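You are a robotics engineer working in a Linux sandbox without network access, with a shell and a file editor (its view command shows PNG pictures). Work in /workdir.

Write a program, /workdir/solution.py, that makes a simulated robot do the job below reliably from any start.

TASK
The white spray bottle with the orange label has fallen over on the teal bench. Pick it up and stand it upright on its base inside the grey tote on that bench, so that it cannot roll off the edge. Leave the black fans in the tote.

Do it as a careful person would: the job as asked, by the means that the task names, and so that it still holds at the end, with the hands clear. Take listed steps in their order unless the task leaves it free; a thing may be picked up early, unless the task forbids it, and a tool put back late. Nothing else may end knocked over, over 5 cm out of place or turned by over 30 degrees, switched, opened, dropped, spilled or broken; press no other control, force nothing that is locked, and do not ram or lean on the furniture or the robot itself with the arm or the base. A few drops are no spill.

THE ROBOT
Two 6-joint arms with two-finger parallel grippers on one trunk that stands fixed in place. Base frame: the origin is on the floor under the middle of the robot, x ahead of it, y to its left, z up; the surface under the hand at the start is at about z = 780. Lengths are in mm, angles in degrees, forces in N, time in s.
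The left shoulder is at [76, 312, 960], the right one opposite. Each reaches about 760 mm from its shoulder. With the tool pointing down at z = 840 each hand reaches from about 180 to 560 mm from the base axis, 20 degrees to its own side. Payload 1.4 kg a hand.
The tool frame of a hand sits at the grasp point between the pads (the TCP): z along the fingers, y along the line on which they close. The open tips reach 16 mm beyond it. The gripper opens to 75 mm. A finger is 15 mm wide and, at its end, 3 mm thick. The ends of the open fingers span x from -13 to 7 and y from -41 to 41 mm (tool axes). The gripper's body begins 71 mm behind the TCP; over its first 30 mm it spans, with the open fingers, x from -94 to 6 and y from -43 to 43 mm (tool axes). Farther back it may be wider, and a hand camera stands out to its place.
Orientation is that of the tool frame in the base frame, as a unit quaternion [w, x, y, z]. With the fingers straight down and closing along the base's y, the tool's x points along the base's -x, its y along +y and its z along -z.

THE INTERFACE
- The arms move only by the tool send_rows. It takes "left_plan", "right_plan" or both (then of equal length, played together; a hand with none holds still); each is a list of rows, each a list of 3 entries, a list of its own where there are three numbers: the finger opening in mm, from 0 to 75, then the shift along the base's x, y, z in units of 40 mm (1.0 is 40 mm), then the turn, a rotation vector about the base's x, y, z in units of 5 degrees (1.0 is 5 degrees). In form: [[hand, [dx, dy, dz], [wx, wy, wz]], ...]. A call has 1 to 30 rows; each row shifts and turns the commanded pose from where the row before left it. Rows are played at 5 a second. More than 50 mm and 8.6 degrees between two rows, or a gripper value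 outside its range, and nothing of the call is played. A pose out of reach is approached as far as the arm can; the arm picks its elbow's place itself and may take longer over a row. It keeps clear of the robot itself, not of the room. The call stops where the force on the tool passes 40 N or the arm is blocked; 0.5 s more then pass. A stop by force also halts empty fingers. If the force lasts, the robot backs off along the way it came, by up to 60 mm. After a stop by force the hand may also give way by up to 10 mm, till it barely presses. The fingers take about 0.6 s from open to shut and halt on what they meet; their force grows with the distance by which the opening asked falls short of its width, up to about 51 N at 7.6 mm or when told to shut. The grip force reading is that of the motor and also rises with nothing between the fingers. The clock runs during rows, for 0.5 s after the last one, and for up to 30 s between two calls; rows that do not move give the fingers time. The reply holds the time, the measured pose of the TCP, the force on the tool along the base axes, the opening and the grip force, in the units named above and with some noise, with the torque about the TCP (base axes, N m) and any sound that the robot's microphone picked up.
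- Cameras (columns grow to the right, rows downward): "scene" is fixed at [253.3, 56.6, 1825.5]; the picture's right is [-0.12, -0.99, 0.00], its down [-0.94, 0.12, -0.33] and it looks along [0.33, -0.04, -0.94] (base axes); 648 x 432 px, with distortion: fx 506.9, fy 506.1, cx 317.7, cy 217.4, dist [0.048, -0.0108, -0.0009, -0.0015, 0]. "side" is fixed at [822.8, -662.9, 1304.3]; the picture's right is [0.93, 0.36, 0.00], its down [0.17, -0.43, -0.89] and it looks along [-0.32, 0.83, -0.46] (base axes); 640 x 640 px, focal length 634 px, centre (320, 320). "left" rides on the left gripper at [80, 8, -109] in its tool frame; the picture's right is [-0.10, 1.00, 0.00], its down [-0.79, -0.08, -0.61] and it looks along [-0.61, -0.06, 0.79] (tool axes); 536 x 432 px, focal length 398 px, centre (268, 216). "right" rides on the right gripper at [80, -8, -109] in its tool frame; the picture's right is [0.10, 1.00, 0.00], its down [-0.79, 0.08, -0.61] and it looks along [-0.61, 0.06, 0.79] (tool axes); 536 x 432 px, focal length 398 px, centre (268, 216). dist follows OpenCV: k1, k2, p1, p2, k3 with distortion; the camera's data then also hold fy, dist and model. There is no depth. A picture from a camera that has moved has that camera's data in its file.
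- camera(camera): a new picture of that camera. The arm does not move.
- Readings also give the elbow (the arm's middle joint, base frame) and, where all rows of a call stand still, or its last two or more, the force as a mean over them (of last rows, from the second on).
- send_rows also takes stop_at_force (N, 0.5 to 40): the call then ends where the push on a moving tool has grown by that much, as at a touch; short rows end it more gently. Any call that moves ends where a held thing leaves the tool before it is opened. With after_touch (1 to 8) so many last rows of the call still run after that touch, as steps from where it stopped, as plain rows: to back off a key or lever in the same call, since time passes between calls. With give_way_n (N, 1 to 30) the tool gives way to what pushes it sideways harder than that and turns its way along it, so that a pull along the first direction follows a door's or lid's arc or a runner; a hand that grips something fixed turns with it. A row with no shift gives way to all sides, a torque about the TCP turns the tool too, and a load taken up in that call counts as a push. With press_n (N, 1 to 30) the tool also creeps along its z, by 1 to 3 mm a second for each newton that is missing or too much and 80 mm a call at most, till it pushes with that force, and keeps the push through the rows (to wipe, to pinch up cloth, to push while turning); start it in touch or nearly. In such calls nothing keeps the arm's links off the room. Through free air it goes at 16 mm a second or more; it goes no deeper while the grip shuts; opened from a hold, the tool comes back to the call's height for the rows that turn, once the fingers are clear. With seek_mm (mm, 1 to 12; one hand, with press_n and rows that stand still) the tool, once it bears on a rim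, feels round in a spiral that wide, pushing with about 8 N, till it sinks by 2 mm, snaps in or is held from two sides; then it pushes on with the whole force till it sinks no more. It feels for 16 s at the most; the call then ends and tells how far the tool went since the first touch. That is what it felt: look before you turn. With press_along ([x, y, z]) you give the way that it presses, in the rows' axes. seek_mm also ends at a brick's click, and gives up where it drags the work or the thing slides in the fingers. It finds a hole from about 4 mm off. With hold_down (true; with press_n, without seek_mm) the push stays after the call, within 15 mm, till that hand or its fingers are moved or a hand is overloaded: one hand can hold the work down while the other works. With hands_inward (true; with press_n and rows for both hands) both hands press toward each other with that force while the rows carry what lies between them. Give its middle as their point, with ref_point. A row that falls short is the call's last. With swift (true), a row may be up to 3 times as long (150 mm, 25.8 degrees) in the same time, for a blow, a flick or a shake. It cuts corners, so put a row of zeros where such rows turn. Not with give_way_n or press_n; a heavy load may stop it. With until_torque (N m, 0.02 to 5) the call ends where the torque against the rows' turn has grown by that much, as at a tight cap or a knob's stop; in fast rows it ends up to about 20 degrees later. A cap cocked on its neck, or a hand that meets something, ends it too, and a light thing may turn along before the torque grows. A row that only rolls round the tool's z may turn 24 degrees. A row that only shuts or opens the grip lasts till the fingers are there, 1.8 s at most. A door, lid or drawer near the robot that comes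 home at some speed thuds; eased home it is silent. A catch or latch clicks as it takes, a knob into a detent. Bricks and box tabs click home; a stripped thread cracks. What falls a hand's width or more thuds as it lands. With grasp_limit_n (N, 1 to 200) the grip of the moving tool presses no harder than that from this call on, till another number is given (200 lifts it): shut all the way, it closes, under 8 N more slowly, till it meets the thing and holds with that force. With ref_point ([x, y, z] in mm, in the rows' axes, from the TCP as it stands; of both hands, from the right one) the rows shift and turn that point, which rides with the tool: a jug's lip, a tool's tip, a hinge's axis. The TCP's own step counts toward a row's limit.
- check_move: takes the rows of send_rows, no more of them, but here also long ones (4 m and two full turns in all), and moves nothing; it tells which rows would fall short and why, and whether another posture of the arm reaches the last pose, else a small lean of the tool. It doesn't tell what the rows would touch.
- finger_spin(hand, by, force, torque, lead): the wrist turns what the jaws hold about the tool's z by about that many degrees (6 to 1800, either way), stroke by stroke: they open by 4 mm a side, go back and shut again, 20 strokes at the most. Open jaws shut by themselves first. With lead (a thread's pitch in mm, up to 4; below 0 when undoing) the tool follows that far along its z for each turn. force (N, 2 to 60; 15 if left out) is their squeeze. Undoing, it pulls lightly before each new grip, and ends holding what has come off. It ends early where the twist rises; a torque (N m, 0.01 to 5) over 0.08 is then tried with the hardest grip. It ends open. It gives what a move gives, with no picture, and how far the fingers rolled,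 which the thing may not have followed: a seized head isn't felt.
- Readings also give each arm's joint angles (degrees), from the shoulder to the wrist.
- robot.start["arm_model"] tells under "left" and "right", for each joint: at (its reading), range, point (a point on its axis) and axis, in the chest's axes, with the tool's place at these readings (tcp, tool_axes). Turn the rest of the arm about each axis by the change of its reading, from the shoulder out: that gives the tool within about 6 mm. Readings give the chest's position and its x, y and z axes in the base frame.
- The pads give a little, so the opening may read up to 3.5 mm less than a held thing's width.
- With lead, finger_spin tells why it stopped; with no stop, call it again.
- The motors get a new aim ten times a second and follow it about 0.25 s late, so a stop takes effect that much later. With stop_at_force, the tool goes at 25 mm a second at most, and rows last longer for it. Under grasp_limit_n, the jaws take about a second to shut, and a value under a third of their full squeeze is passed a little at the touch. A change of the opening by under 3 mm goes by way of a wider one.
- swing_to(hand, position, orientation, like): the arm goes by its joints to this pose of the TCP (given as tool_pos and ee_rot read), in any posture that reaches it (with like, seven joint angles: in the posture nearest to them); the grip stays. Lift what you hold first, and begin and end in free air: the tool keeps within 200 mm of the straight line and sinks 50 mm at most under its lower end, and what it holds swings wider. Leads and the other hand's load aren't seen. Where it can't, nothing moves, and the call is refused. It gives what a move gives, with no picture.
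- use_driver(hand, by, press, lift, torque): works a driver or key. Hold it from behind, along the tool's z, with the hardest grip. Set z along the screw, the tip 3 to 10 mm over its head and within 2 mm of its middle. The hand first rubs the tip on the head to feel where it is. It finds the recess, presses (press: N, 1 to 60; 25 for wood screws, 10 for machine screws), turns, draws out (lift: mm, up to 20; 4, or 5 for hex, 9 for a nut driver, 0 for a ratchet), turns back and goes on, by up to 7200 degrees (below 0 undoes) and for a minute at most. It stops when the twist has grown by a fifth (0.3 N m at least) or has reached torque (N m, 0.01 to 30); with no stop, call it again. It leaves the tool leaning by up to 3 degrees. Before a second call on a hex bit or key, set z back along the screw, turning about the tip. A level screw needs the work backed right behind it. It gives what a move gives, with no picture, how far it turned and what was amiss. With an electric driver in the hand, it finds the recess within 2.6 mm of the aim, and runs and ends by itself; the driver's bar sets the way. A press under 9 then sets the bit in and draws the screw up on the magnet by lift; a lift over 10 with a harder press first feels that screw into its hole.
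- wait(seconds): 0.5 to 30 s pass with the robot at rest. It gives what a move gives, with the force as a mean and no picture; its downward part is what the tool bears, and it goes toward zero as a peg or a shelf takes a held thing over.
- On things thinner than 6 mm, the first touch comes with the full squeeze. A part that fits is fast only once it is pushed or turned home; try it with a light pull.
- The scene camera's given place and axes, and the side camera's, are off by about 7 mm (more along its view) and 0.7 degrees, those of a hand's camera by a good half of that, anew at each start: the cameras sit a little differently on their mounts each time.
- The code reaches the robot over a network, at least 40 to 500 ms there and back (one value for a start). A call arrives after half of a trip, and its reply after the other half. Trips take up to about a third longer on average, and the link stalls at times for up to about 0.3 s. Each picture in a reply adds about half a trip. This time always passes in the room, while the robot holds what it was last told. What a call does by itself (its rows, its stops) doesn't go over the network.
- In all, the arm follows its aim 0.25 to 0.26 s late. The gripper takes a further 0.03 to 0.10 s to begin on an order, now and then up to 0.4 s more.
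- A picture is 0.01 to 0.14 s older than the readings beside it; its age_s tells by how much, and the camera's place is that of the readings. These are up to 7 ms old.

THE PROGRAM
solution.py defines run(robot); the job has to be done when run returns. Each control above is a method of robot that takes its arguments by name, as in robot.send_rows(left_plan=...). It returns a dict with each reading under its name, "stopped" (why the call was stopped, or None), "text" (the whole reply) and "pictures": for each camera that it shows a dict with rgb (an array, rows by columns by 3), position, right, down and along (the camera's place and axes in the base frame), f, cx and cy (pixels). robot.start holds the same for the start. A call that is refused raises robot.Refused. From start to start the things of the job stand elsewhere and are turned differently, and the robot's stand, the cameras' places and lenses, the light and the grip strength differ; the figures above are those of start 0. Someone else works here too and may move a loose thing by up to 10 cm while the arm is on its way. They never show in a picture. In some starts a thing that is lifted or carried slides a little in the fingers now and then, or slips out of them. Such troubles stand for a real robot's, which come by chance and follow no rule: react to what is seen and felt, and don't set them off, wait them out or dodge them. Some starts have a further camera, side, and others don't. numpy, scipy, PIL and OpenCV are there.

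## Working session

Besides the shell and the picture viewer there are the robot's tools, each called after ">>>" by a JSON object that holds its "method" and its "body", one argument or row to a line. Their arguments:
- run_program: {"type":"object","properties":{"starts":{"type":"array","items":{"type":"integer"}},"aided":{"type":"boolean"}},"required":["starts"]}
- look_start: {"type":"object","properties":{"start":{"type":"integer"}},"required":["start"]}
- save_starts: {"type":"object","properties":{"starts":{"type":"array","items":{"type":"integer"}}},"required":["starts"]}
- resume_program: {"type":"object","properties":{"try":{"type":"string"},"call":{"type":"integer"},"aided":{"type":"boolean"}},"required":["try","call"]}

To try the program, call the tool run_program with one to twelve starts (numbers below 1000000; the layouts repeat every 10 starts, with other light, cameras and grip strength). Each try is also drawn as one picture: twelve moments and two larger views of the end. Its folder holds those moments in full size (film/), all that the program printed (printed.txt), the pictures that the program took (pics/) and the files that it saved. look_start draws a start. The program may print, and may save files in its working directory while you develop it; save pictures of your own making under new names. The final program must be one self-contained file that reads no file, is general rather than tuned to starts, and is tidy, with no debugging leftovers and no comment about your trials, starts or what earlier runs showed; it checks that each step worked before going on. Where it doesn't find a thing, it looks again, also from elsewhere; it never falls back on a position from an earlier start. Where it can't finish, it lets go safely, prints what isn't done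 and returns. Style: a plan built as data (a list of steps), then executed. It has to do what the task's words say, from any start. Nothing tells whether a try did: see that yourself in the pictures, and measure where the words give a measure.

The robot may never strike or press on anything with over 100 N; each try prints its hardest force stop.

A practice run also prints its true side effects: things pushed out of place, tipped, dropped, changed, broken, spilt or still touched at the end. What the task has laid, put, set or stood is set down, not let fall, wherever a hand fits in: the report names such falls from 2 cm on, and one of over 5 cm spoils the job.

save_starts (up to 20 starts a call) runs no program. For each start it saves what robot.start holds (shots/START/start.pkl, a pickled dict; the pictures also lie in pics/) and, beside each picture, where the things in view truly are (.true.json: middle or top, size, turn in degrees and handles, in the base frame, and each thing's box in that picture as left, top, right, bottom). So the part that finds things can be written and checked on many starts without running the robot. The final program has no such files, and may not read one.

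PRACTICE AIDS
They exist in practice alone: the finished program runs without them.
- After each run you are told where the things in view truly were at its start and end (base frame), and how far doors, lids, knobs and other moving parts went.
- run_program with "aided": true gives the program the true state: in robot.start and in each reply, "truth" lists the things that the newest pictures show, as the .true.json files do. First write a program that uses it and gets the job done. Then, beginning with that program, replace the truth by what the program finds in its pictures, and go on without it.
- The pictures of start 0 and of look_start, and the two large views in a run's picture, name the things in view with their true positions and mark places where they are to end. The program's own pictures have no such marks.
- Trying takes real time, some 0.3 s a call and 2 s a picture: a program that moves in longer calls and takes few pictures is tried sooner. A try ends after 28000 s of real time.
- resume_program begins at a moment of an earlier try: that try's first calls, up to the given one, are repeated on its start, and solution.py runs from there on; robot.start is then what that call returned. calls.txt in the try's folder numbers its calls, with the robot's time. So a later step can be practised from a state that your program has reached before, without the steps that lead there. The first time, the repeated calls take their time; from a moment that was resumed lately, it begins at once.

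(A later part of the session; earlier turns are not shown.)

```bash
cd /workdir; head -c 3000 runs/011_start6/calls.txt; echo; grep -n -i "block" runs/*/calls.txt | cut -c1-400 | head -20; cat runs/011_start6/dev.txt | cut -c1-250 | head -120
```

```text
1 0.1 s camera
2 12.4 s send_rows
3 17.0 s send_rows
4 17.1 s camera
5 33.0 s send_rows
6 37.2 s send_rows
7 41.4 s send_rows
8 41.5 s camera
9 41.9 s camera
10 45.0 s send_rows
11 45.0 s camera
12 47.4 s send_rows
13 47.5 s camera
14 51.5 s send_rows
15 52.6 s send_rows
16 54.4 s send_rows
17 58.0 s send_rows
18 62.8 s send_rows
19 62.9 s camera
20 78.6 s send_rows
21 82.8 s send_rows
22 87.0 s send_rows
23 87.1 s camera
24 87.5 s camera
25 90.7 s send_rows
26 90.7 s camera
27 93.1 s send_rows
28 93.1 s camera
29 97.7 s send_rows
30 97.8 s camera
31 102.9 s send_rows
32 107.7 s send_rows
33 107.7 s camera
34 108.2 s camera
35 108.3 s camera
36 110.4 s send_rows
37 110.4 s camera
38 110.8 s camera
39 111.0 s camera
40 113.4 s send_rows
41 116.8 s send_rows
42 121.0 s send_rows
43 121.1 s camera
44 134.9 s send_rows
45 140.3 s send_rows
46 140.4 s camera
47 141.0 s camera
48 143.8 s send_rows
49 143.8 s camera
50 146.1 s send_rows
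51 146.2 s camera
52 148.3 s send_rows
53 148.3 s camera
54 153.4 s send_rows
55 157.2 s send_rows
56 158.9 s send_rows
57 162.3 s send_rows
58 167.6 s send_rows
59 167.7 s camera
60 179.9 s send_rows
61 185.6 s send_rows
62 185.7 s camera
63 186.3 s camera
64 189.0 s send_rows
65 189.1 s camera
66 191.4 s send_rows
67 191.4 s camera
68 193.5 s send_rows
69 193.6 s camera
70 198.1 s send_rows
71 198.2 s camera
72 203.6 s send_rows
73 209.2 s send_rows
74 213.4 s send_rows
75 215.2 s send_rows
76 218.6 s send_rows
77 222.4 s send_rows
78 222.5 s camera
79 233.4 s send_rows
80 239.0 s send_rows
81 239.1 s camera
82 239.6 s camera
83 242.5 s send_rows
84 242.5 s camera
85 245.1 s send_rows
86 245.1 s camera
87 246.6 s send_rows
88 246.7 s camera
89 248.7 s send_rows
90 248.8 s camera
91 253.2 s send_rows
92 253.3 s camera
93 258.2 s send_rows
94 258.3 s camera
95 258.7 s camera
96 258.8 s camera
97 264.3 s send_rows
98 269.1 s send_rows
99 269.1 s camera
100 269.5 s camera
101 269.6 s camera
102 274.7 s send_rows
103 277.2 s send_rows
104 280.1 s send_rows
105 280.2 s camera
106 285.3 s send_rows
107 285.4 s camera
108 285.7 s camera
109 285.9 s camera
110 288.0 s send_rows
111 291.4 s send_rows
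112 295.1 s send_rows
113 298.5 s send_rows
114 298.6 s camera

   look True scene tote (array([786., 145.]), 0.1, [[841.0, 147.0], [855.0, 267.0], [856.0, 24.0]]) bottle [535. 196. 838.] up [-57.  -1.   0.] yaw -87 | err head [ 3. -7. -0.] base [ 3. -5.  5.] rot [ 0.4 -1.2  0.5] true tilt 88.6 14s
     move l t=12.4 n=1 w=0.0 at [ 310.  476. 1151.] err [0.4 1.3 2.8] [ 0.8 -0.3  0.2] dq [ 0.2 -0.1 -0.3 -0.3  0.6 -0. ] gap 75.0
     move r t=17.0 n=1 w=0.0 at [ 308. -474. 1150.] err [-2.1  1.2  1.7] [-0.2  0.2 -0.3] dq [ 0.2 -0.2 -0.3  0.6  0.6  0.2] gap 75.0
   look True scene tote (array([786., 144.]), 0.0, [[838.0, 149.0], [856.0, 266.0], [856.0, 23.0]]) bottle [534. 195. 838.] up [-57.  -1.   0.] yaw -86 | err head [ 2. -7. -0.] base [ 2. -5.  5.] rot [ 0.3 -1.1  0.4] true tilt 88.6 15s
   way 0.63 left seat [ -2.   0. 249.] az 0 ang 260.0->132.5 end [514. 195. 780.] up [ 0. -0. 57.] yaw -5 top 838 lean 6 1s
Step: go near the bottle
     fingers (75.0,) gap 75.0 force 0.0 at [ 310.  476. 1152.]
     move l t=41.4 n=2 w=0.0 at [262. 175. 945.] err [ 0.4 -2.4 -2.4] [ 0.2  0.2 -0.3] dq [ 0.4  0.7 -0.1 -0.3  0.   0.1] gap 75.0
Step: check that nothing has moved
Step: close in on the bottle
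     sight a=0.89 moved [15.5  0.9  3.7] [ 0.7 -1.9 -4.3] tcp_b [105.2  -5.1 284. ] z_b [-56.8   0.1  -7.4] | err head [18. -6.  4.] base [ 17. -23.  17.] rot [ 1.  -3.1 -3.9] true tilt 88.6
     move l t=45.0 n=3 w=0.0 at [273. 184. 889.] err [-0.5 -1.2 -2.4] [-0.   0.3  0.1] dq [ 0.2  0.5  0.1 -0.3 -0.1  0.3] gap 75.0
     sight a=0.81 moved [-1.5 -0.5 -1.2] [-0.2 -0.4 -0. ] tcp_b [ 49.4  -1.1 261.9] z_b [-56.5   0.2  -9.3] | err head [ 2. -7.  1.] base [ 3. -5.  8.] rot [ 0.2 -1.6  0.4] true tilt 88.6
     move l t=47.4 n=3 w=0.0 at [276. 192. 839.] err [-1.5  0.5 -2.7] [0.1 0.4 0.1] dq [-0.   0.4  0.3 -0.3 -0.1  0.1] gap 75.0
     sight a=0.87 moved [-1.3 -0.5 -0.7] [-0.1  0.1 -0.1] tcp_b [ -1.1   0.7 254.8] z_b [-56.5   0.2  -9.6] | err head [-1. -6.  1.] base [-1. -5.  5.] rot [ 0.3 -1.   0.4] true tilt 88.6
     skew [ 2.4 -1.2  4.6] offs [[-3.0, 1.0, 1.0], [-3.0, 1.0, 1.0]] miss [-0.2  0.9 -2.1]
Step: pinch it lightly
     fingers (0, 20) gap 31.4 force 19.7 at [277. 192. 839.]
Setback: the fingers shut on 31 mm, not on their seat
     move l t=52.6 n=1 w=0.0 at [276. 191. 839.] err [-0.5 -1.  -0.2] [-0.2  0.1 -0.2] dq [ 0.1  0.   0.  -0.  -0.3 -0.1] gap 31.4
     fingers (75.0,) gap 74.8 force 0.0 at [276. 193. 838.]
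     move l t=58.0 n=8 w=0.0 at [256. 178. 971.] err [-2.  -0.2  0.5] [ 0.4  0.3 -0.2] dq [ 0.4  0.1 -0.2  0.6  0.1  0.2] gap 74.8
     move l t=62.8 n=1 w=0.0 at [ 312.  475. 1150.] err [1.9 0.7 2. ] [ 0.4 -0.6 -0.2] dq [ 0.1 -0.1 -0.  -0.6 -0.1 -0.1] gap 74.8
   look True scene tote (array([786., 144.]), 0.0, [[838.0, 149.0], [856.0, 266.0], [856.0, 23.0]]) bottle [535. 195. 838.] up [-57.  -1.   0.] yaw -86 | err head [ 2. -7. -0.] base [ 2. -5.  5.] rot [ 0.4 -1.1  0.4] true tilt 88.6 15s
   way 0.71 left seat [ -2.   0. 254.] az 0 ang 260.0->130.0 end [514. 195. 780.] up [ 0.  0. 57.] yaw -6 top 838 lean 6 1s
Step: go near the bottle
     fingers (75.0,) gap 74.8 force 0.1 at [ 311.  476. 1151.]
     move l t=87.0 n=2 w=0.0 at [258. 176. 944.] err [ 0.8 -0.7 -3.5] [ 0.2  0.4 -0.1] dq [ 0.   0.7  0.1 -0.5  0.  -0. ] gap 74.8
Step: check that nothing has moved
Step: close in on the bottle
     sight a=0.90 moved [0.2 1.8 3.3] [0.  0.3 0.1] tcp_b [102.9  -3.3 278.7] z_b [-56.4   0.2  -9.9] | err head [ 3. -5.  3.] base [ 3. -2.  7.] rot [ 0.4 -0.8  0.6] true tilt 88.6
     move l t=90.7 n=3 w=0.0 at [269. 186. 889.] err [ 0.1  0.3 -3.5] [-0.   0.1 -0.1] dq [-0.1  0.3  0.5 -0.8 -0.1 -0.2] gap 74.8
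     sight a=0.80 moved [-2.2 -0.5 -1.4] [ 0.  -0.1 -0. ] tcp_b [ 48.2   0.5 265.8] z_b [-56.5  -0.1  -9.7] | err head [ 2. -6.  2.] base [ 2. -4.  7.] rot [ 0.4 -1.2  0.4] true tilt 88.6
     move l t=93.1 n=3 w=0.0 at [274. 192. 839.] err [-0.4  0.5 -2.7] [-0.1  0.2  0.1] dq [-0.2  0.4  0.3 -0.6 -0.2 -0.1] gap 74.8
     sight a=0.85 moved [-1.3 -0.6 -1.1] [ 0.  -0.2 -0.1] tcp_b [ -0.7   0.9 258.7] z_b [-56.5  -0.2  -9.5] | err head [ 0. -6.  1.] base [ 0. -5.  6.] rot [ 0.4 -1.3  0.4] true tilt 88.6
     skew [ 2.4 -1.3  4.5] offs [[-3.0, 0.0, 1.0], [-3.0, 0.0, 1.0]] miss [ 0.9  1.1 -1.6]
Step: pinch it lightly
     fingers (0, 20) gap 24.0 force 20.5 at [272. 192. 838.]
     sight a=0.99 moved [-0.8  0.1  1.3] [0.  0.4 0. ] tcp_b [ -3.1   0.7 259.2] z_b [-56.5  -0.2  -9.4] | err head [-1. -7.  2.] base [-1. -5.  5.] rot [ 0.4 -0.7  0.5] true tilt 88.5
Step: tip it up
     move l t=107.7 n=15 w=0.0 at [ 506.  194. 1033.] err [ 4.7 -2.4 -2.3] [-0.7 -0.3  0.4] dq [ 0.1  0.9 -0.2 -1.  -0.   0.7] gap 24.0
     sight a=0.98 moved [11.5 -1.5 10.4] [ 0.   1.7 -0.5] tcp_b [-19.6   0.5 241.9] z_b [ 45.    0.4 -35.5] | err head [-2. -9.  8.] base [  4. -10.   8.] rot [-0.4 -1.5  0.8] true tilt 3.0
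Step: check that it stands
     observe [508. 187. 786.] up [ 3.  1. 57.] yaw -7 skew [ 3.8 -2.3  4.3] offs [[-11.0, -5.0, -5.0], [1.0, -4.0, -3.0]] fans 3 tote [774. 140.] | err head [ -7. -10.   4.] base [ -7. -12.   4.] rot [-0.4 -0.  -0.2] true tilt 3.0
     move l t=110.4 n=4 w=0.0 at [ 495.  188. 1028.] err [ 6.3 -1.4 -0.3] [-0.5 -0.6  0.1] dq [-0.2  1.  -0.5 -1.1 -0.3  0.2] gap 24.0
     sight a=1.00 moved [-0.5 -0.2  0.4] [ 0.2  1.7 -0. ] tcp_b [-18.8   0.7 241. ] z_b [ 46.    0.5 -34.1] | err head [ -8. -13.   5.] base [ -7. -15.   5.] rot [-0.5 -0.3 -0.2] true tilt 1.5
     observe [505. 185. 785.] up [ 2.  0. 57.] yaw -6 skew [ 4.3 -2.3  4.3] offs [[-14.0, -7.0, -8.0], [-1.0, -6.0, -3.0]] fans 3 tote [771. 139.] | err head [-10. -12.   4.] base [-11. -14.   4.] rot [-0.4  0.2 -0.1] true tilt 1.5
Step: let go of it
     fingers (75.0,) gap 74.8 force 0.2 at [ 502.  185. 1035.]
Step: take the hand away
     move l t=116.8 n=8 w=0.0 at [ 416.  194. 1126.] err [ 3.  -1.   3.1] [-0.2 -0.9 -0.1] dq [-0.   0.1 -0.1 -0.9 -0.1 -0.2] gap 74.8
     move l t=121.0 n=1 w=0.0 at [ 309.  474. 1147.] err [-0.2 -0.3 -0.6] [-0.8 -0.1  0.1] dq [-0.4  0.2 -0.2  0.4 -0.8  0.2] gap 74.8
   look True scene tote (array([786., 144.]), 0.0, [[841.0, 146.0], [856.0, 266.0], [856.0, 23.0]]) bottle [518. 192. 780.] up [-0. -0. 57.] yaw -7 | err head [ 3. -6. -0.] base [ 1. -6. -0.] rot [ 0.1  0.6 -0.4] true tilt 0.6 10s
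   way 1.41 left seat [ -2.   0. 254.] az 0 ang 100.0->100.0 end [730. 246. 784.] up [ 0.  0. 57.] yaw 30 top 945 lean 7 4s
Step: go near the bottle
     fingers (75.0,) gap 74.8 force 0.1 at [ 309.  475. 1148.]
     move l t=140.3 n=2 w=0.0 at [ 402.  205. 1053.] err [-1.1 -1.2  3.8] [-0.3 -0.5  0.2] dq [ 0.5 -0.5 -0.2  0.1  0.7  0.2] gap 74.8
Step: check that nothing has moved
Step: close in on the bottle
     sight a=0.89 moved [-16.4  -2.1   2.3] [-1.2  0.   0.4] tcp_b [-100.     3.1  270.6] z_b [56.5 -0.1 -9.6] | err head [-13.  -9.   2.] base [-16. -14.   2.] rot [-1.2  0.6  0. ] true tilt 0.6
     move l t=143.8 n=3 w=0.0 at [ 446.  196. 1039.] err [ 0.7 -0.4 -1.3] [-0.   0.3 -0. ] dq [-0.   0.3 -0.1  0.1 -0.1  0.1] gap 74.8
     sight a=0.93 moved [ 3.8 -0.2  0.7] [0.3 0.7 0. ] tcp_b [-59.2  -0.6 255.7] z_b [56.5 -0.1 -9.5] | err head [-10.  -9.   2.] base [-15.  -7.   2.] rot [ 0.3  1.3 -0.4] true tilt 0.6
     move l t=146.1 n=3 w=0.0 at [ 499.  190. 1034.] err [-0.   0.1 -1.6] [-0.2 -0.1  0. ] dq [-0.   0.2  0.4 -0.6 -0.1  0.2] gap 74.8
     sight a=0.91 moved [ 0.7 -0.   0.2] [0.1 0.3 0. ] tcp_b [ -7.5   0.1 248. ] z_b [56.5 -0.1 -9.5] | err head [-8. -9.  6.] base [-12.  -9.   6.] rot [ 0.1  0.9 -0.4] true tilt 0.6
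     skew [ 3.4 -2.5  3.1] offs [[-11.0, -3.0, 7.0], [-11.0, -3.0, 7.0]] miss [-0.7  0.1 -1.8]
Step: pinch it firmly
     fingers (0, 200.0) gap 23.7 force 51.8 at [ 500.  190. 1035.]
     sight a=0.93 moved [ 0.  -0.4  0.3] [-0.1 -0.1  0. ] tcp_b [ -6.9   0.2 247.4] z_b [56.5  0.  -9.6] | err head [ -8. -10.   8.] base [ -9. -10.   8.] rot [-0.1  0.  -0.4] true tilt 0.1
Step: lift it
     move l t=153.4 n=2 w=8.0 at [ 494.  190. 1038.] err [ -5.7   0.6 -22. ] [ 1.2  4.9 -0.5] dq [-0.1  0.7 -0.   4.4 -0.7  0.2] gap 23.8 lag [0. 0. 0.] model [2.6 2.8 9.7]
Setback: the move was stopped: stopped in row 18 (left hand): the arm was blocked; the commanded pose is now the measured one
     move l t=157.2 n=14 w=0.0 at [ 507.  189. 1034.] err [ 7.1 -1.3 -1.3] [ 0.2 -1.   0.3] dq [ 0.1  1.9 -0.4 -2.5  0.4 -0.4] gap 23.9
     fingers (75.0,) gap 75.0 force 0.0 at [494. 192. 989.]
     move l t=162.3 n=8 w=0.0 at [ 387.  205. 1030.] err [ -2.3   1.1 -15. ] [0.9 2.7 0.2] dq [-0.   1.1  0.5  1.3  0.   0.3] gap 75.0
     move l t=167.6 n=2 w=0.0 at [ 306.  475. 1138.] err [-3.3  0.5 -9.3] [-0.9  2.  -0.1] dq [-0.3  0.5  1.   0.7 -0.  -0.6] gap 75.0
   look True scene tote (array([786., 144.]), 0.0, [[841.0, 146.0], [856.0, 266.0], [856.0, 23.0]]) bottle [492. 196. 780.] up [ 0.  0. 57.] yaw -6 | err head [ 3. -6. -0.] base [ 0. -6. -0.] rot [ 0.1  0.6 -0.5] true tilt 0.6 10s
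   way 1.45 left seat [ -2.   0. 249.] az 0 ang 100.0->100.0 end [730. 230. 784.] up [ 0.  0. 57.] yaw 30 top 945 lean 7 2s
Step: go near the bottle
     fingers (75.0,) gap 75.0 force 0.0 at [ 306.  476. 1139.]
     move l t=185.6 n=2 w=0.0 at [ 375.  209. 1044.] err [-2.7  1.3  0.1] [-0.2  0.1  0.3] dq [ 0.2 -0.9  0.2  0.8  0.4  0.3] gap 75.0
Step: check that nothing has moved
Step: close in on the bottle
     sight a=0.92 moved [-12.4  -3.6   7. ] [-0.2 -0.   0. ] tcp_b [-106.1    5.9  257.1] z_b [ 56.4   0.3 -10.1] | err head [-10. -10.   7.] base [-12. -10.   7.] rot [-0.1  0.6 -0.5] true tilt 0.6
     move l t=189.0 n=3 w=0.0 at [ 423.  198. 1039.] err [-0.6 -0.2 -1. ] [-0.3  0.2  0.3] dq [ 0.2 -0.   0.1  0.1  0.5  0.4] gap 75.0
     sight a=0.93 moved [1.9 0.9 0.6] [ 0.3 -0.2 -0.3] tcp_b [-58.5  -1.6 252. ] z_b [ 56.4   0.5 -10.3] | err head [-8. -9.  7.] base [-9. -7.  7.] rot [ 0.3  0.4 -0.8] true tilt 0.6
     move l t=191.4 n=3 w=0.0 at [ 475.  194. 1031.] err [ 0.  -0.5 -0.2] [-0.5  0.1  0.1] dq [ 0.   0.   0.  -0.1 -0.   0.5] gap 75.0
     sight a=0.89 moved [ 0.3 -0.6  0.3] [-0.1  0.2  0.1] tcp_b [ -7.    0.1 244.3] z_b [56.5 -0.1 -9.8] | err head [-8. -9.  7.] base [-11.  -9.   7.] rot [-0.1  0.8 -0.4] true tilt 0.6
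     skew [ 3.4 -2.4  3. ] offs [[-10.0, -3.0, 7.0], [-10.0, -3.0, 7.0]] miss [-0.2  0.1 -0.5]
Step: pinch it firmly
     fingers (0, 200.0) gap 23.9 force 52.0 at [ 475.  194. 1032.]
     sight a=0.91 moved [-0.8  0.1 -0.3] [-0.  -0.  -0.1] tcp_b [ -6.3   0.3 244.6] z_b [56.5 -0.1 -9.7] | err head [-8. -9.  7.] base [-11.  -8.   7.] rot [ 0.1  0.6 -0.6] true tilt 0.6
Step: lift it
     move l t=198.1 n=2 w=8.0 at [ 475.  196. 1056.] err [-0.3  2.  -1.3] [ 0.1  0.7 -0.3] dq [-0.6 -0.1 -0.3  1.2 -0.9 -0. ] gap 23.9 lag [2.5 1.  5.8] model [2.5 2.8 9.6]
     sight a=0.92 moved [-0.1 -0.5 -0.4] [ 0.1  0.  -0.1] tcp_b [ -6.2   0.8 245. ] z_b [56.5 -0.  -9.7] | err head [-7. -8. 11.] base [-5. -7. 11.] rot [ 0.1 -0.6 -0.4] true tilt 1.4
     move l t=203.6 n=8 w=8.0 at [ 460.  200. 1120.] err [-15.4   5.6 -69.9] [ 3.9 13.7  0.1] dq [-0.2  1.7  2.5 10.1 -0.3  0.6] gap 23.9 lag [0. 0. 0.] model [2.5 2.9 9.7]
Setback: the move was stopped: stopped in row 20 (left hand): the arm was blocked; the commanded pose is now the measured one
     move l t=209.2 n=29 w=0.0 at [ 454.  202. 1038.] err [-21.    8.3   6.3] [ 4.8 13.6 -0.7] dq [ -0.5  -3.  -11.9  29.2  -1.1  -0.6] gap 23.9
While backing off: the move was stopped: stopped in row 23 (left hand): the arm was blocked; the commanded pose is now the measured one
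     move l t=213.4 n=2 w=0.0 at [ 455.  201. 1035.] err [ 1.1 -1.4  4.2] [-0.5 -0.4 -0.4] dq [-0.1 -0.1 -0.5  0.1 -0.6  0.1] gap 23.9
     fingers (75.0,) gap 74.8 force 0.1 at [ 454.  202. 1024.]
     move l t=218.6 n=8 w=0.0 at [ 352.  217. 1094.] err [-2.6  3.9 -1.3] [0.2 0.7 0.3] dq [-0.6 -0.3 -0.2  1.3 -0.3 -0. ] gap 74.8
     move l t=222.4 n=1 w=0.0 at [ 309.  474. 1144.] err [-0.8 -0.9 -3.4] [-0.6  1.2 -0.4] dq [ 0.1  0.7 -0.3  1.  -0.  -0.4] gap 74.8
   look True scene tote (array([786., 144.]), 0.0, [[841.0, 146.0], [856.0, 266.0], [856.0, 23.0]]) bottle [411. 218. 780.] up [-0.  0. 57.] yaw -8 | err head [ 2. -6. -0.] base [ 1. -6. -0.] rot [ 0.   0.2 -0.3] true tilt 0.2 10s
   way 1.69 left seat [ -2.   0. 254.] az 0 ang 100.0->100.0 end [730. 246. 784.] up [ 0.  0. 57.] yaw 30 top 945 lean 7 1s
Step: go near the bottle
     fingers (75.0,) gap 74.8 force 0.0 at [ 309.  474. 1145.]
     move l t=239.0 n=2 w=0.0 at [ 294.  235. 1049.] err [-3.1  0.3  0.1] [0.3 0.3 0.4] dq [ 1.5 -0.4 -0.4  1.3  1.8  0.2] gap 74.8
Step: check that nothing has moved
Step: close in on the bottle
     sight a=0.89 moved [-13.1  -1.1   3.8] [ 0.3 -0.6 -0.2] tcp_b [-105.3    2.6  266.2] z_b [ 56.3   0.5 -10.8] | err head [-11.  -7.   4.] base [-9. -6.  4.] rot [ 0.3 -0.4 -0.5] true tilt 0.2
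     move l t=242.5 n=3 w=0.0 at [ 342.  226. 1030.] err [-0.1 -0.3 -9.4] [ 0.   1.5 -0.5] dq [-0.7  0.7  0.7  0.1 -1.3  0.3] gap 74.8
     sight a=0.97 moved [ 3.4 -0.5  4. ] [-0.3  0.2  0.2] tcp_b [-59.5  -0.1 244.9] z_b [ 56.2  -0.6 -11.3] | err head [-9. -7.  5.] base [-10.  -9.   5.] rot [-0.3  0.4 -0.1] true tilt 0.2
     move l t=245.1 n=3 w=0.0 at [ 395.  218. 1033.] err [ 1.3 -0.2 -2.5] [0.1 0.2 0.3] dq [ 0.2  0.7  0.1 -0.6  0.4  0.1] gap 74.8
     sight a=0.89 moved [ 0.7 -0.3  0.3] [0.1 0.7 0.1] tcp_b [ -6.1   0.2 246.9] z_b [56.5  0.1 -9.4] | err head [-8. -8.  5.] base [-12.  -7.   6.] rot [ 0.1  0.9 -0.1] true tilt 0.2
     move l t=246.6 n=1 w=0.0 at [ 396.  217. 1038.] err [0.1 0.1 0.1] [-0.2 -0.4 -0.3] dq [-0.3 -0.1  0.4 -0.8 -0.5 -0.1] gap 74.8
     sight a=0.89 moved [-0.2 -0.1  0.3] [-0.1 -0.3  0. ] tcp_b [ -6.5   0.2 249.5] z_b [56.4 -0.3 -9.8] | err head [-7. -9.  9.] base [-6. -9.  9.] rot [-0.  -0.1 -0.3] true tilt 0.2
     skew [ 3.5 -2.5  3.1] offs [[-10.0, -2.0, 7.0], [-10.0, -2.0, 7.0]] miss [ 0.3  0.1 -0.2]
Step: pinch it firmly
     fingers (0, 200.0) gap 24.0 force 51.6 at [ 395.  217. 1037.]
     sight a=0.94 moved [-0.3 -0.3 -0.2] [-0.1  0.1 -0. ] tcp_b [ -6.5   0.5 250.2] z_b [ 56.4  -0.3 -10. ] | err head [-8. -9.  7.] base [-9. -9.  7.] rot [-0.1  0.2 -0.3] true tilt 0.1
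```

```bash
cd /workdir; grep -h "lag" runs/011*/dev.txt runs/012*/dev.txt | grep -v "lag \[0. 0. 0.\]" | sed -e 's/ *move //' | cut -c1-220; grep -h DEV runs/012*/dev.txt | cut -c1-220 | head -60
```

```text
l t=116.8 n=2 w=8.0 at [ 440.  203. 1039.] err [-2.   0.4 -6.2] [ 0.4  1.4 -0.3] dq [-0.2  0.   0.   1.4 -0.5  0. ] gap 23.7 lag [ 1.5  2.2 10.3] model [2.3 2.8 9.5]
l t=122.5 n=8 w=8.0 at [ 441.  203. 1178.] err [-2.   0.7 -7.2] [ 0.2  1.4 -0.3] dq [-0.3 -0.1  0.4  1.2 -0.7  0.2] gap 23.7 lag [ 1.5  2.6 10.1] model [2.3 2.8 9.5]
l t=131.1 n=8 w=8.0 at [ 633.  121. 1187.] err [-2.8  1.3 -0.9] [ 0.1  1.  -0.2] dq [-0.1 -0.4 -0.1  1.8 -0.3  0.5] gap 23.7 lag [ 2.2  2.5 10. ] model [3.6 2.8 9.2]
l t=199.8 n=2 w=8.0 at [ 433.  200. 1045.] err [-1.7 -0.6 -6.1] [ 0.4  1.3 -0.2] dq [ 0.1  0.2  0.1  1.1 -0.   0.1] gap 23.6 lag [ 0.  -0.2  7.1] model [2.2 2.8 9.6]
l t=205.6 n=8 w=8.0 at [ 436.  203. 1183.] err [-0.6  2.7 -7.8] [0.4 1.5 0.4] dq [-0.4  0.2  0.3  1.1  0.   0.2] gap 23.6 lag [ 2.2 -1.3  6.3] model [2.2 2.8 9.6]
l t=329.8 n=2 w=8.0 at [ 407.  204. 1044.] err [-0.8  0.5 -7.9] [ 0.4  1.8 -0.3] dq [-0.4  0.5 -0.1  1.4 -0.8  0.2] gap 23.8 lag [1.8 1.8 9.9] model [2.1 2.8 9.5]
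l t=335.5 n=8 w=8.0 at [ 409.  201. 1185.] err [-0.3 -3.3 -6.9] [ 0.6  1.5 -1.2] dq [ 0.   0.5 -0.1  1.2 -1.1 -0.2] gap 23.8 lag [2.1 1.4 9.6] model [2.1 2.8 9.4]
l t=347.4 n=8 w=8.0 at [ 624.  141. 1192.] err [-0.4 -0.2 -2.8] [ 0.2  1.  -0.3] dq [-0.1  0.3 -0.9  1.9 -0.4  0.5] gap 23.8 lag [3.4 0.4 7.5] model [3.5 2.5 7.7]
l t=354.4 n=8 w=8.0 at [ 655.  137. 1059.] err [-0.7  1.1 -8.2] [ 0.3  1.8 -0.2] dq [-0.2  0.5 -0.5  2.3 -0.5  0.7] gap 23.8 lag [2.7 1.4 6.8] model [3.5 2.5 6.5]
l t=357.0 n=1 w=8.0 at [ 656.  133. 1063.] err [ 0.3 -2.  -4.7] [ 0.5  0.9 -0.5] dq [ 0.1  0.5 -0.3  0.6 -0.3 -0.3] gap 23.8 lag [2.6 1.1 6. ] model [3.5 2.5 6.5]
l t=359.4 n=1 w=8.0 at [ 656.  136. 1059.] err [ 1.   0.6 -8.6] [ 0.3  1.1 -0.3] dq [-0.2  0.5  0.3  0.3 -0.5  0.1] gap 23.8 lag [2.6 1.4 5.8] model [3.5 2.5 6.5]
l t=52.1 n=2 w=8.0 at [ 624.  147. 1044.] err [-0.6  1.5 -3.2] [0.4 0.9 0.1] dq [-0.1 -0.3  0.2  1.   0.  -0.1] gap 24.0 lag [ 2.5  2.  10.3] model [3.4 2.7 9.9]
l t=57.1 n=8 w=8.0 at [ 625.  144. 1161.] err [  0.2  -2.1 -10.9] [ 0.6  1.4 -0.3] dq [ 0.2  0.4  0.6  0.6 -0.1 -0. ] gap 24.0 lag [3.1 2.4 9.9] model [3.4 2.9 9.9]
l t=59.6 n=1 w=8.0 at [ 626.  148. 1165.] err [ 0.8  1.7 -6.6] [0.5 0.9 0.1] dq [-0.2  0.2  0.4  0.4 -0.1 -0.1] gap 24.0 lag [2.9 2.1 9.8] model [3.4 2.9 9.9]
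l t=63.6 n=8 w=8.0 at [ 625.  155. 1176.] err [-0.8  0.1 -9.9] [0.3 1.5 0. ] dq [ 0.  -0.   0.8  0.9  0.1  0.3] gap 24.0 lag [2.7 2.4 9.9] model [3.4 2.9 9.6]
l t=68.9 n=8 w=8.0 at [ 687.   27. 1175.] err [-0.5 -0.8 -9. ] [ 1.   1.7 -0.4] dq [ 0.  -1.6  3.5  0.4 -0.3  0.5] gap 24.0 lag [3.1 2.4 9.1] model [4.  2.7 8.3]
l t=71.3 n=1 w=8.0 at [ 688.   28. 1177.] err [ 0.7  0.1 -6.4] [0.6 0.6 0.4] dq [ 0.   0.1  0.8 -0.4  0.4 -0.5] gap 24.0 lag [3.3 2.1 8.4] model [4.  2.7 8.3]
l t=73.7 n=1 w=8.0 at [ 690.   29. 1172.] err [  2.4   1.5 -11.6] [0.8 1.3 0.5] dq [-0.2  0.   1.5 -0.1  0.3 -0.1] gap 24.0 lag [3.2 2.8 8.3] model [4.  2.7 8.3]
l t=79.5 n=8 w=8.0 at [ 716.   22. 1056.] err [ 0.9  1.6 -0.6] [0.  0.3 0.5] dq [-0.1  0.5 -1.2  1.   0.4  0.1] gap 24.0 lag [3.2 1.5 8.2] model [4.1 2.6 7.7]
l t=198.1 n=2 w=8.0 at [ 475.  196. 1056.] err [-0.3  2.  -1.3] [ 0.1  0.7 -0.3] dq [-0.6 -0.1 -0.3  1.2 -0.9 -0. ] gap 23.9 lag [2.5 1.  5.8] model [2.5 2.8 9.6]
l t=253.2 n=2 w=8.0 at [ 395.  219. 1059.] err [-0.3  1.4 -3.6] [0.3 0.9 0.1] dq [-0.3  0.2 -0.1  0.8 -0.2 -0. ] gap 24.0 lag [ 3.4 -0.7 -1.5] model [2.  2.9 9.7]
l t=258.2 n=8 w=8.0 at [ 395.  217. 1191.] err [-0.2  0.  -4.5] [0.5 0.9 0. ] dq [ 0.1  0.2  0.   0.8  0.1 -0.1] gap 24.0 lag [ 3.9 -1.2 -1.6] model [2.  2.8 9.7]
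l t=269.1 n=8 w=8.0 at [ 686.  220. 1192.] err [ 0.3  0.7 -1.3] [-0.1  0.9  0.3] dq [-0.   1.2 -2.6  2.2  0.2  0.2] gap 24.0 lag [ 15.5 -21.9   4.4] model [3.7 2.6 8.7]
l t=274.7 n=8 w=8.0 at [ 718.  211. 1054.] err [  2.1   0.  -15.2] [ 0.2  2.2 -0. ] dq [ 0.   2.  -2.   2.4  0.1 -0.4] gap 24.0 lag [ 7.6 -8.6 -1.7] model [3.8 2.6 7.6]
l t=277.2 n=1 w=8.0 at [ 720.  211. 1048.] err [  4.2   0.7 -20.3] [-0.1  1.5  0.2] dq [-0.   1.8  0.4 -0.9  0.2  0.2] gap 24.0 lag [ 7.7 -7.4 -4.3] model [3.8 2.6 7.6]
l t=280.1 n=1 w=8.0 at [ 718.  211. 1048.] err [  1.8   0.4 -20.6] [0.1 2.6 0.3] dq [ 0.1  1.7 -0.3  1.3  0.4 -0.2] gap 24.0 lag [ 8.1 -8.  -3. ] model [3.8 2.6 7.6]
DEV lag at grasp [-0.6  0.5 -0.6] right
r t=59.2 n=3 w=8.0 at [ 530.   98. 1090.] err [-2.3 -1.7 -0.8] [-0.6  0.3  0.1] dq [ 0.1 -0.6  0.8  0.3  0.1 -0.2] gap 24.0 lag [2.3 2.4 5.7] model [3.4 2.3 5.9]
DEV lag-model [-0.6 -0.5 -0.2 -0.4 -0.1  1.1  0.5  0.9  1.   1.   0.   1.2  0.7  0.8  0.4  0.2 -0.5 -0.3 -0.4 -0.4  0.1  0.7  0.9  0.1]
DEV lag-model [-1.3 -1.3 -1.3 -0.7  0.4  0.8  1.3  1.   0.8 -0.  -0.7 -1.1 -1.3 -1.3 -1.4 -0.6  0.   0.5]
DEV lag at grasp [-0.4  0.6  0.3] left
l t=172.2 n=3 w=8.0 at [ 457.  102. 1105.] err [ 0.7  1.  -2.7] [ 0.2  0.5 -0.2] dq [-0.3  0.2  0.1  0.2 -0.5 -0.2] gap 24.0 lag [1.5 2.2 6.1] model [2.3 2.4 6.2]
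DEV lag-model [ 0.1 -0.1  0.1  0.3  0.9  1.5  1.1  1.3  1.7  1.2  1.1  1.3  0.3  0.2  0.2 -0.3  0.1 -0.2 -0.2  0.   1.3  0.9  0.7  0.9]
DEV lag-model [-0.8 -0.7 -0.7  0.   0.7  0.7  1.1  0.7  1.  -0.  -0.6 -0.8 -0.8 -0.8 -0.6  0.1  0.7  0.6]
DEV lag-model [-0.7 -0.6 -0.5  0.2  0.5  0.6  0.3  0.2  0.6 -0.1 -0.4 -0.4 -0.7 -0.1 -0.7  0.1  0.5  0.8]
DEV lag-model [-0.6 -0.6  0.2  0.8  0.1  1.   0.7  0.8  0.1 -0.3 -0.3 -0.3 -0.4 -0.1 -0.6  0.6  0.8  0.5]
DEV lag at grasp [ 0.7  0.2 -0.2] left
DEV lag at grasp [ 0.6  0.1 -0.7] left
DEV lag at grasp [-0.1  0.4 -1.2] left
l t=155.1 n=3 w=8.0 at [ 484.  157. 1094.] err [-0.8  0.  -3.3] [-0.2  0.7 -0.2] dq [-0.2  0.1  0.1  0.4 -0.6  0.3] gap 23.7 lag [1.1 2.7 6. ] model [2.4 2.5 6.7]
DEV lag-model [-1.  -0.9 -0.6 -0.6  0.5  0.3  0.3  0.6  0.1  0.3  0.8  0.7 -0.1 -1.1 -1.2 -0.8 -1.1 -0.7 -1.1 -0.5  0.2  0.2  0.8  0.7]
DEV lag-model [-1.6 -1.2 -1.2 -0.5  0.2  0.1  0.3  0.  -0.  -0.7 -1.1 -1.4 -1.5 -1.6 -1.3 -0.5  0.2  0.5]
DEV lag-model [-0.1 -0.  -0.3  0.5  0.9  0.7  1.   1.1  1.2  0.4  0.2  0.1  0.4  0.4  0.1  0.7  1.4  1.1]
DEV lag-model [-0.4 -0.8 -0.6 -0.2  0.4  0.5  0.1 -0.  -0.2 -0.8 -1.  -1.4 -1.4 -1.1 -1.   0.  -0.1  0.4]
DEV lag at grasp [-0.2  0.5 -0.6] left
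l t=52.7 n=3 w=8.0 at [ 625.  146. 1092.] err [-0.8 -0.  -5.8] [ 0.2  1.3 -0.5] dq [-0.2  0.1 -0.   1.3 -0.7  0.2] gap 23.8 lag [2.7 2.6 7.9] model [3.2 2.7 8.1]
DEV lag-model [-0.7 -0.1 -0.3  0.1  1.   1.1  1.5  0.9  1.3  1.   1.1  1.  -0.1 -0.4 -0.8 -0.4 -0.1 -0.2 -0.3  0.2  0.4  1.2  0.9  0.9]
DEV lag-model [-0.9 -1.2 -0.9 -0.2  0.5  1.   0.8  0.8  0.6 -0.1 -0.8 -1.1 -1.  -1.2 -1.2 -0.5  0.2  1. ]
DEV lag-model [-0.6 -0.7 -0.7  0.2  0.6  0.8  0.3  0.7  0.6 -0.1 -0.4 -0.6 -0.6 -0.5 -0.3  0.5  1.2  0.7]
DEV lag-model [-0.9 -0.6 -0.1  0.3 -0.   0.4  0.1 -0.4 -0.3 -0.7 -0.9 -0.8 -0.4 -0.4 -0.6 -0.2  0.4 -0.1]
DEV lag at grasp [-0.6  0.5 -0.6] right
DEV joint 3 model [ 0.   3.4  2.3  5.7 -1.5  0.1]
DEV dir [ 1.  1.  1.  1. -1. -1. -1. -1. -1. -1. -1. -1.  1.  1.  1.  1.  1.  1.  1.  1. -1. -1. -1. -1.]
DEV pos [ 0.4  1.3  2.5  3.1  2.5  2.8  1.4  0.9  0.1 -0.7 -2.4 -2.3 -1.8 -0.9 -0.4  0.3  0.6  1.5  2.3  3.1  2.6  2.3  1.7  0.1]
DEV lag-model [-0.6 -0.5 -0.2 -0.4 -0.1  1.1  0.5  0.9  1.   1.   0.   1.2  0.7  0.8  0.4  0.2 -0.5 -0.3 -0.4 -0.4  0.1  0.7  0.9  0.1]
DEV joint 1 model [ 0.   3.4  2.3  5.5 -1.5  0.2]
DEV dir [ 1.  1.  1. -1. -1. -1. -1. -1. -1.  1.  1.  1.  1.  1.  1. -1. -1. -1.]
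DEV pos [ 0.   0.9  1.6  1.5  1.7  1.4  1.1 -0.  -1.1 -1.1 -0.9 -0.5  0.   0.9  1.6  1.5  1.4  1.1]
DEV lag-model [-1.3 -1.3 -1.3 -0.7  0.4  0.8  1.3  1.   0.8 -0.  -0.7 -1.1 -1.3 -1.3 -1.4 -0.6  0.   0.5]
DEV lag at grasp [-0.4  0.6  0.3] left
DEV joint 3 model [ 0.   2.3  2.4  5.9 -1.1  0.2]
DEV dir [ 1.  1.  1.  1. -1. -1. -1. -1. -1. -1. -1. -1.  1.  1.  1.  1.  1.  1.  1.  1. -1. -1. -1. -1.]
DEV pos [ 0.9  1.6  2.5  3.6  3.3  2.9  1.8  1.1  0.6 -0.6 -1.5 -2.2 -2.2 -1.5 -0.6 -0.3  0.9  1.5  2.3  3.3  3.6  2.4  1.4  0.7]
DEV lag-model [ 0.1 -0.1  0.1  0.3  0.9  1.5  1.1  1.3  1.7  1.2  1.1  1.3  0.3  0.2  0.2 -0.3  0.1 -0.2 -0.2  0.   1.3  0.9  0.7  0.9]
DEV joint 1 model [ 0.   2.3  2.4  5.8 -1.1  0.2]
DEV dir [ 1.  1.  1. -1. -1. -1. -1. -1. -1.  1.  1.  1.  1.  1.  1. -1. -1. -1.]
DEV pos [ 0.5  1.5  2.2  2.1  2.1  1.2  0.8 -0.4 -0.9 -1.1 -0.9 -0.3  0.5  1.4  2.3  2.2  2.   1.1]
DEV lag-model [-0.8 -0.7 -0.7  0.   0.7  0.7  1.1  0.7  1.  -0.  -0.6 -0.8 -0.8 -0.8 -0.6  0.1  0.7  0.6]
DEV joint 2 model [ 0.   2.3  2.3  5.8 -1.1  0.2]
DEV dir [ 1.  1.  1. -1. -1. -1. -1. -1. -1.  1.  1.  1.  1.  1.  1. -1. -1. -1.]
DEV pos [ 0.4  1.2  2.1  2.   1.5  0.9 -0.2 -1.1 -1.5 -1.4 -0.9 -0.1  0.4  1.7  2.   1.9  1.5  1.1]
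DEV lag-model [-0.7 -0.6 -0.5  0.2  0.5  0.6  0.3  0.2  0.6 -0.1 -0.4 -0.4 -0.7 -0.1 -0.7  0.1  0.5  0.8]
DEV joint 3 model [ 0.  0.  0.  0. -0.  0.]
DEV dir [ 1.  1.  1. -1. -1. -1. -1. -1. -1.  1.  1.  1.  1.  1.  1. -1. -1. -1.]
DEV pos [ 0.8  1.8  3.6  3.3  1.5  1.5  0.1 -0.7 -2.4 -1.9 -0.9  0.1  1.   2.3  2.8  3.   2.2  1. ]
DEV lag-model [-0.6 -0.6  0.2  0.8  0.1  1.   0.7  0.8  0.1 -0.3 -0.3 -0.3 -0.4 -0.1 -0.6  0.6  0.8  0.5]
DEV lag at grasp [ 0.7  0.2 -0.2] left
DEV lag at grasp [ 0.6  0.1 -0.7] left
DEV lag at grasp [-0.1  0.4 -1.2] left
DEV joint 3 model [ 0.   2.3  2.4  6.3 -0.7 -0. ]
DEV dir [ 1.  1.  1.  1. -1. -1. -1. -1. -1. -1. -1. -1.  1.  1.  1.  1.  1.  1.  1.  1. -1. -1. -1. -1.]
DEV pos [ 0.5  1.4  2.5  3.3  3.3  2.4  1.5  0.9 -0.3 -0.9 -1.4 -2.3 -2.1 -2.1 -1.4 -0.2  0.4  1.5  2.   3.3  3.1  2.3  1.9  1. ]
DEV lag-model [-1.  -0.9 -0.6 -0.6  0.5  0.3  0.3  0.6  0.1  0.3  0.8  0.7 -0.1 -1.1 -1.2 -0.8 -1.1 -0.7 -1.1 -0.5  0.2  0.2  0.8  0.7]
DEV joint 1 model [ 0.   2.3  2.4  6.1 -0.7  0. ]
DEV dir [ 1.  1.  1. -1. -1. -1. -1. -1. -1.  1.  1.  1.  1.  1.  1. -1. -1. -1.]
DEV pos [ 0.1  1.3  2.2  2.1  1.9  1.1  0.4 -0.6 -1.4 -1.3 -0.9 -0.4  0.3  0.9  2.1  2.   2.   1.4]
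DEV lag-model [-1.6 -1.2 -1.2 -0.5  0.2  0.1  0.3  0.  -0.  -0.7 -1.1 -1.4 -1.5 -1.6 -1.3 -0.5  0.2  0.5]
DEV joint 2 model [ 0.   2.3  2.4  6.2 -0.7  0. ]
DEV dir [ 1.  1.  1. -1. -1. -1. -1. -1. -1.  1.  1.  1.  1.  1.  1. -1. -1. -1.]
DEV pos [ 0.2  1.   1.5  1.5  1.2  0.2 -0.3 -1.  -1.7 -1.7 -1.1 -0.3  0.7  1.4  1.9  1.7  1.6  0.6]
DEV lag-model [-0.1 -0.  -0.3  0.5  0.9  0.7  1.   1.1  1.2  0.4  0.2  0.1  0.4  0.4  0.1  0.7  1.4  1.1]
DEV joint 3 model [ 0.  0.  0.  0. -0.  0.]
DEV dir [ 1.  1.  1. -1. -1. -1. -1. -1. -1.  1.  1.  1.  1.  1.  1. -1. -1. -1.]
DEV pos [ 0.8  1.4  2.6  1.9  1.6  0.7 -0.7 -1.9 -3.1 -2.6 -1.8 -1.2 -0.2  1.1  2.1  2.2  1.   0.6]
DEV lag-model [-0.4 -0.8 -0.6 -0.2  0.4  0.5  0.1 -0.  -0.2 -0.8 -1.  -1.4 -1.4 -1.1 -1.   0.  -0.1  0.4]
DEV lag at grasp [-0.2  0.5 -0.6] left
DEV joint 3 model [ 0.   3.2  2.6  7.8 -0.2  0.2]
DEV dir [ 1.  1.  1.  1. -1. -1. -1. -1. -1. -1. -1. -1.  1.  1.  1.  1.  1.  1.  1.  1. -1. -1. -1. -1.]
DEV pos [ 0.3  1.7  2.3  3.5  3.4  2.7  2.2  0.8  0.3 -0.9 -1.7 -2.6 -2.8 -2.1 -1.6 -0.4  0.7  1.5  2.3  3.6  2.9  2.7  1.6  0.7]
DEV lag-model [-0.7 -0.1 -0.3  0.1  1.   1.1  1.5  0.9  1.3  1.   1.1  1.  -0.1 -0.4 -0.8 -0.4 -0.1 -0.2 -0.3  0.2  0.4  1.2  0.9  0.9]
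DEV joint 1 model [ 0.   3.2  2.6  7.7 -0.3  0.2]
DEV dir [ 1.  1.  1. -1. -1. -1. -1. -1. -1.  1.  1.  1.  1.  1.  1. -1. -1. -1.]
DEV pos [ 0.3  0.8  1.8  1.7  1.7  1.4  0.4 -0.4 -1.4 -1.3 -1.3 -0.7  0.2  0.8  1.6  1.5  1.4  1.4]
DEV lag-model [-0.9 -1.2 -0.9 -0.2  0.5  1.   0.8  0.8  0.6 -0.1 -0.8 -1.1 -1.  -1.2 -1.2 -0.5  0.2  1. ]
DEV joint 2 model [ 0.   3.1  2.6  7.7 -0.3  0.2]
DEV dir [ 1.  1.  1. -1. -1. -1. -1. -1. -1.  1.  1.  1.  1.  1.  1. -1. -1. -1.]
DEV pos [ 0.2  0.8  1.6  1.7  1.4  0.7 -0.5 -0.9 -1.8 -1.7 -1.2 -0.6  0.1  1.1  2.   2.   1.9  0.6]
DEV lag-model [-0.6 -0.7 -0.7  0.2  0.6  0.8  0.3  0.7  0.6 -0.1 -0.4 -0.6 -0.6 -0.5 -0.3  0.5  1.2  0.7]
DEV joint 3 model [0. 0. 0. 0. 0. 0.]
DEV dir [ 1.  1.  1. -1. -1. -1. -1. -1. -1.  1.  1.  1.  1.  1.  1. -1. -1. -1.]
```

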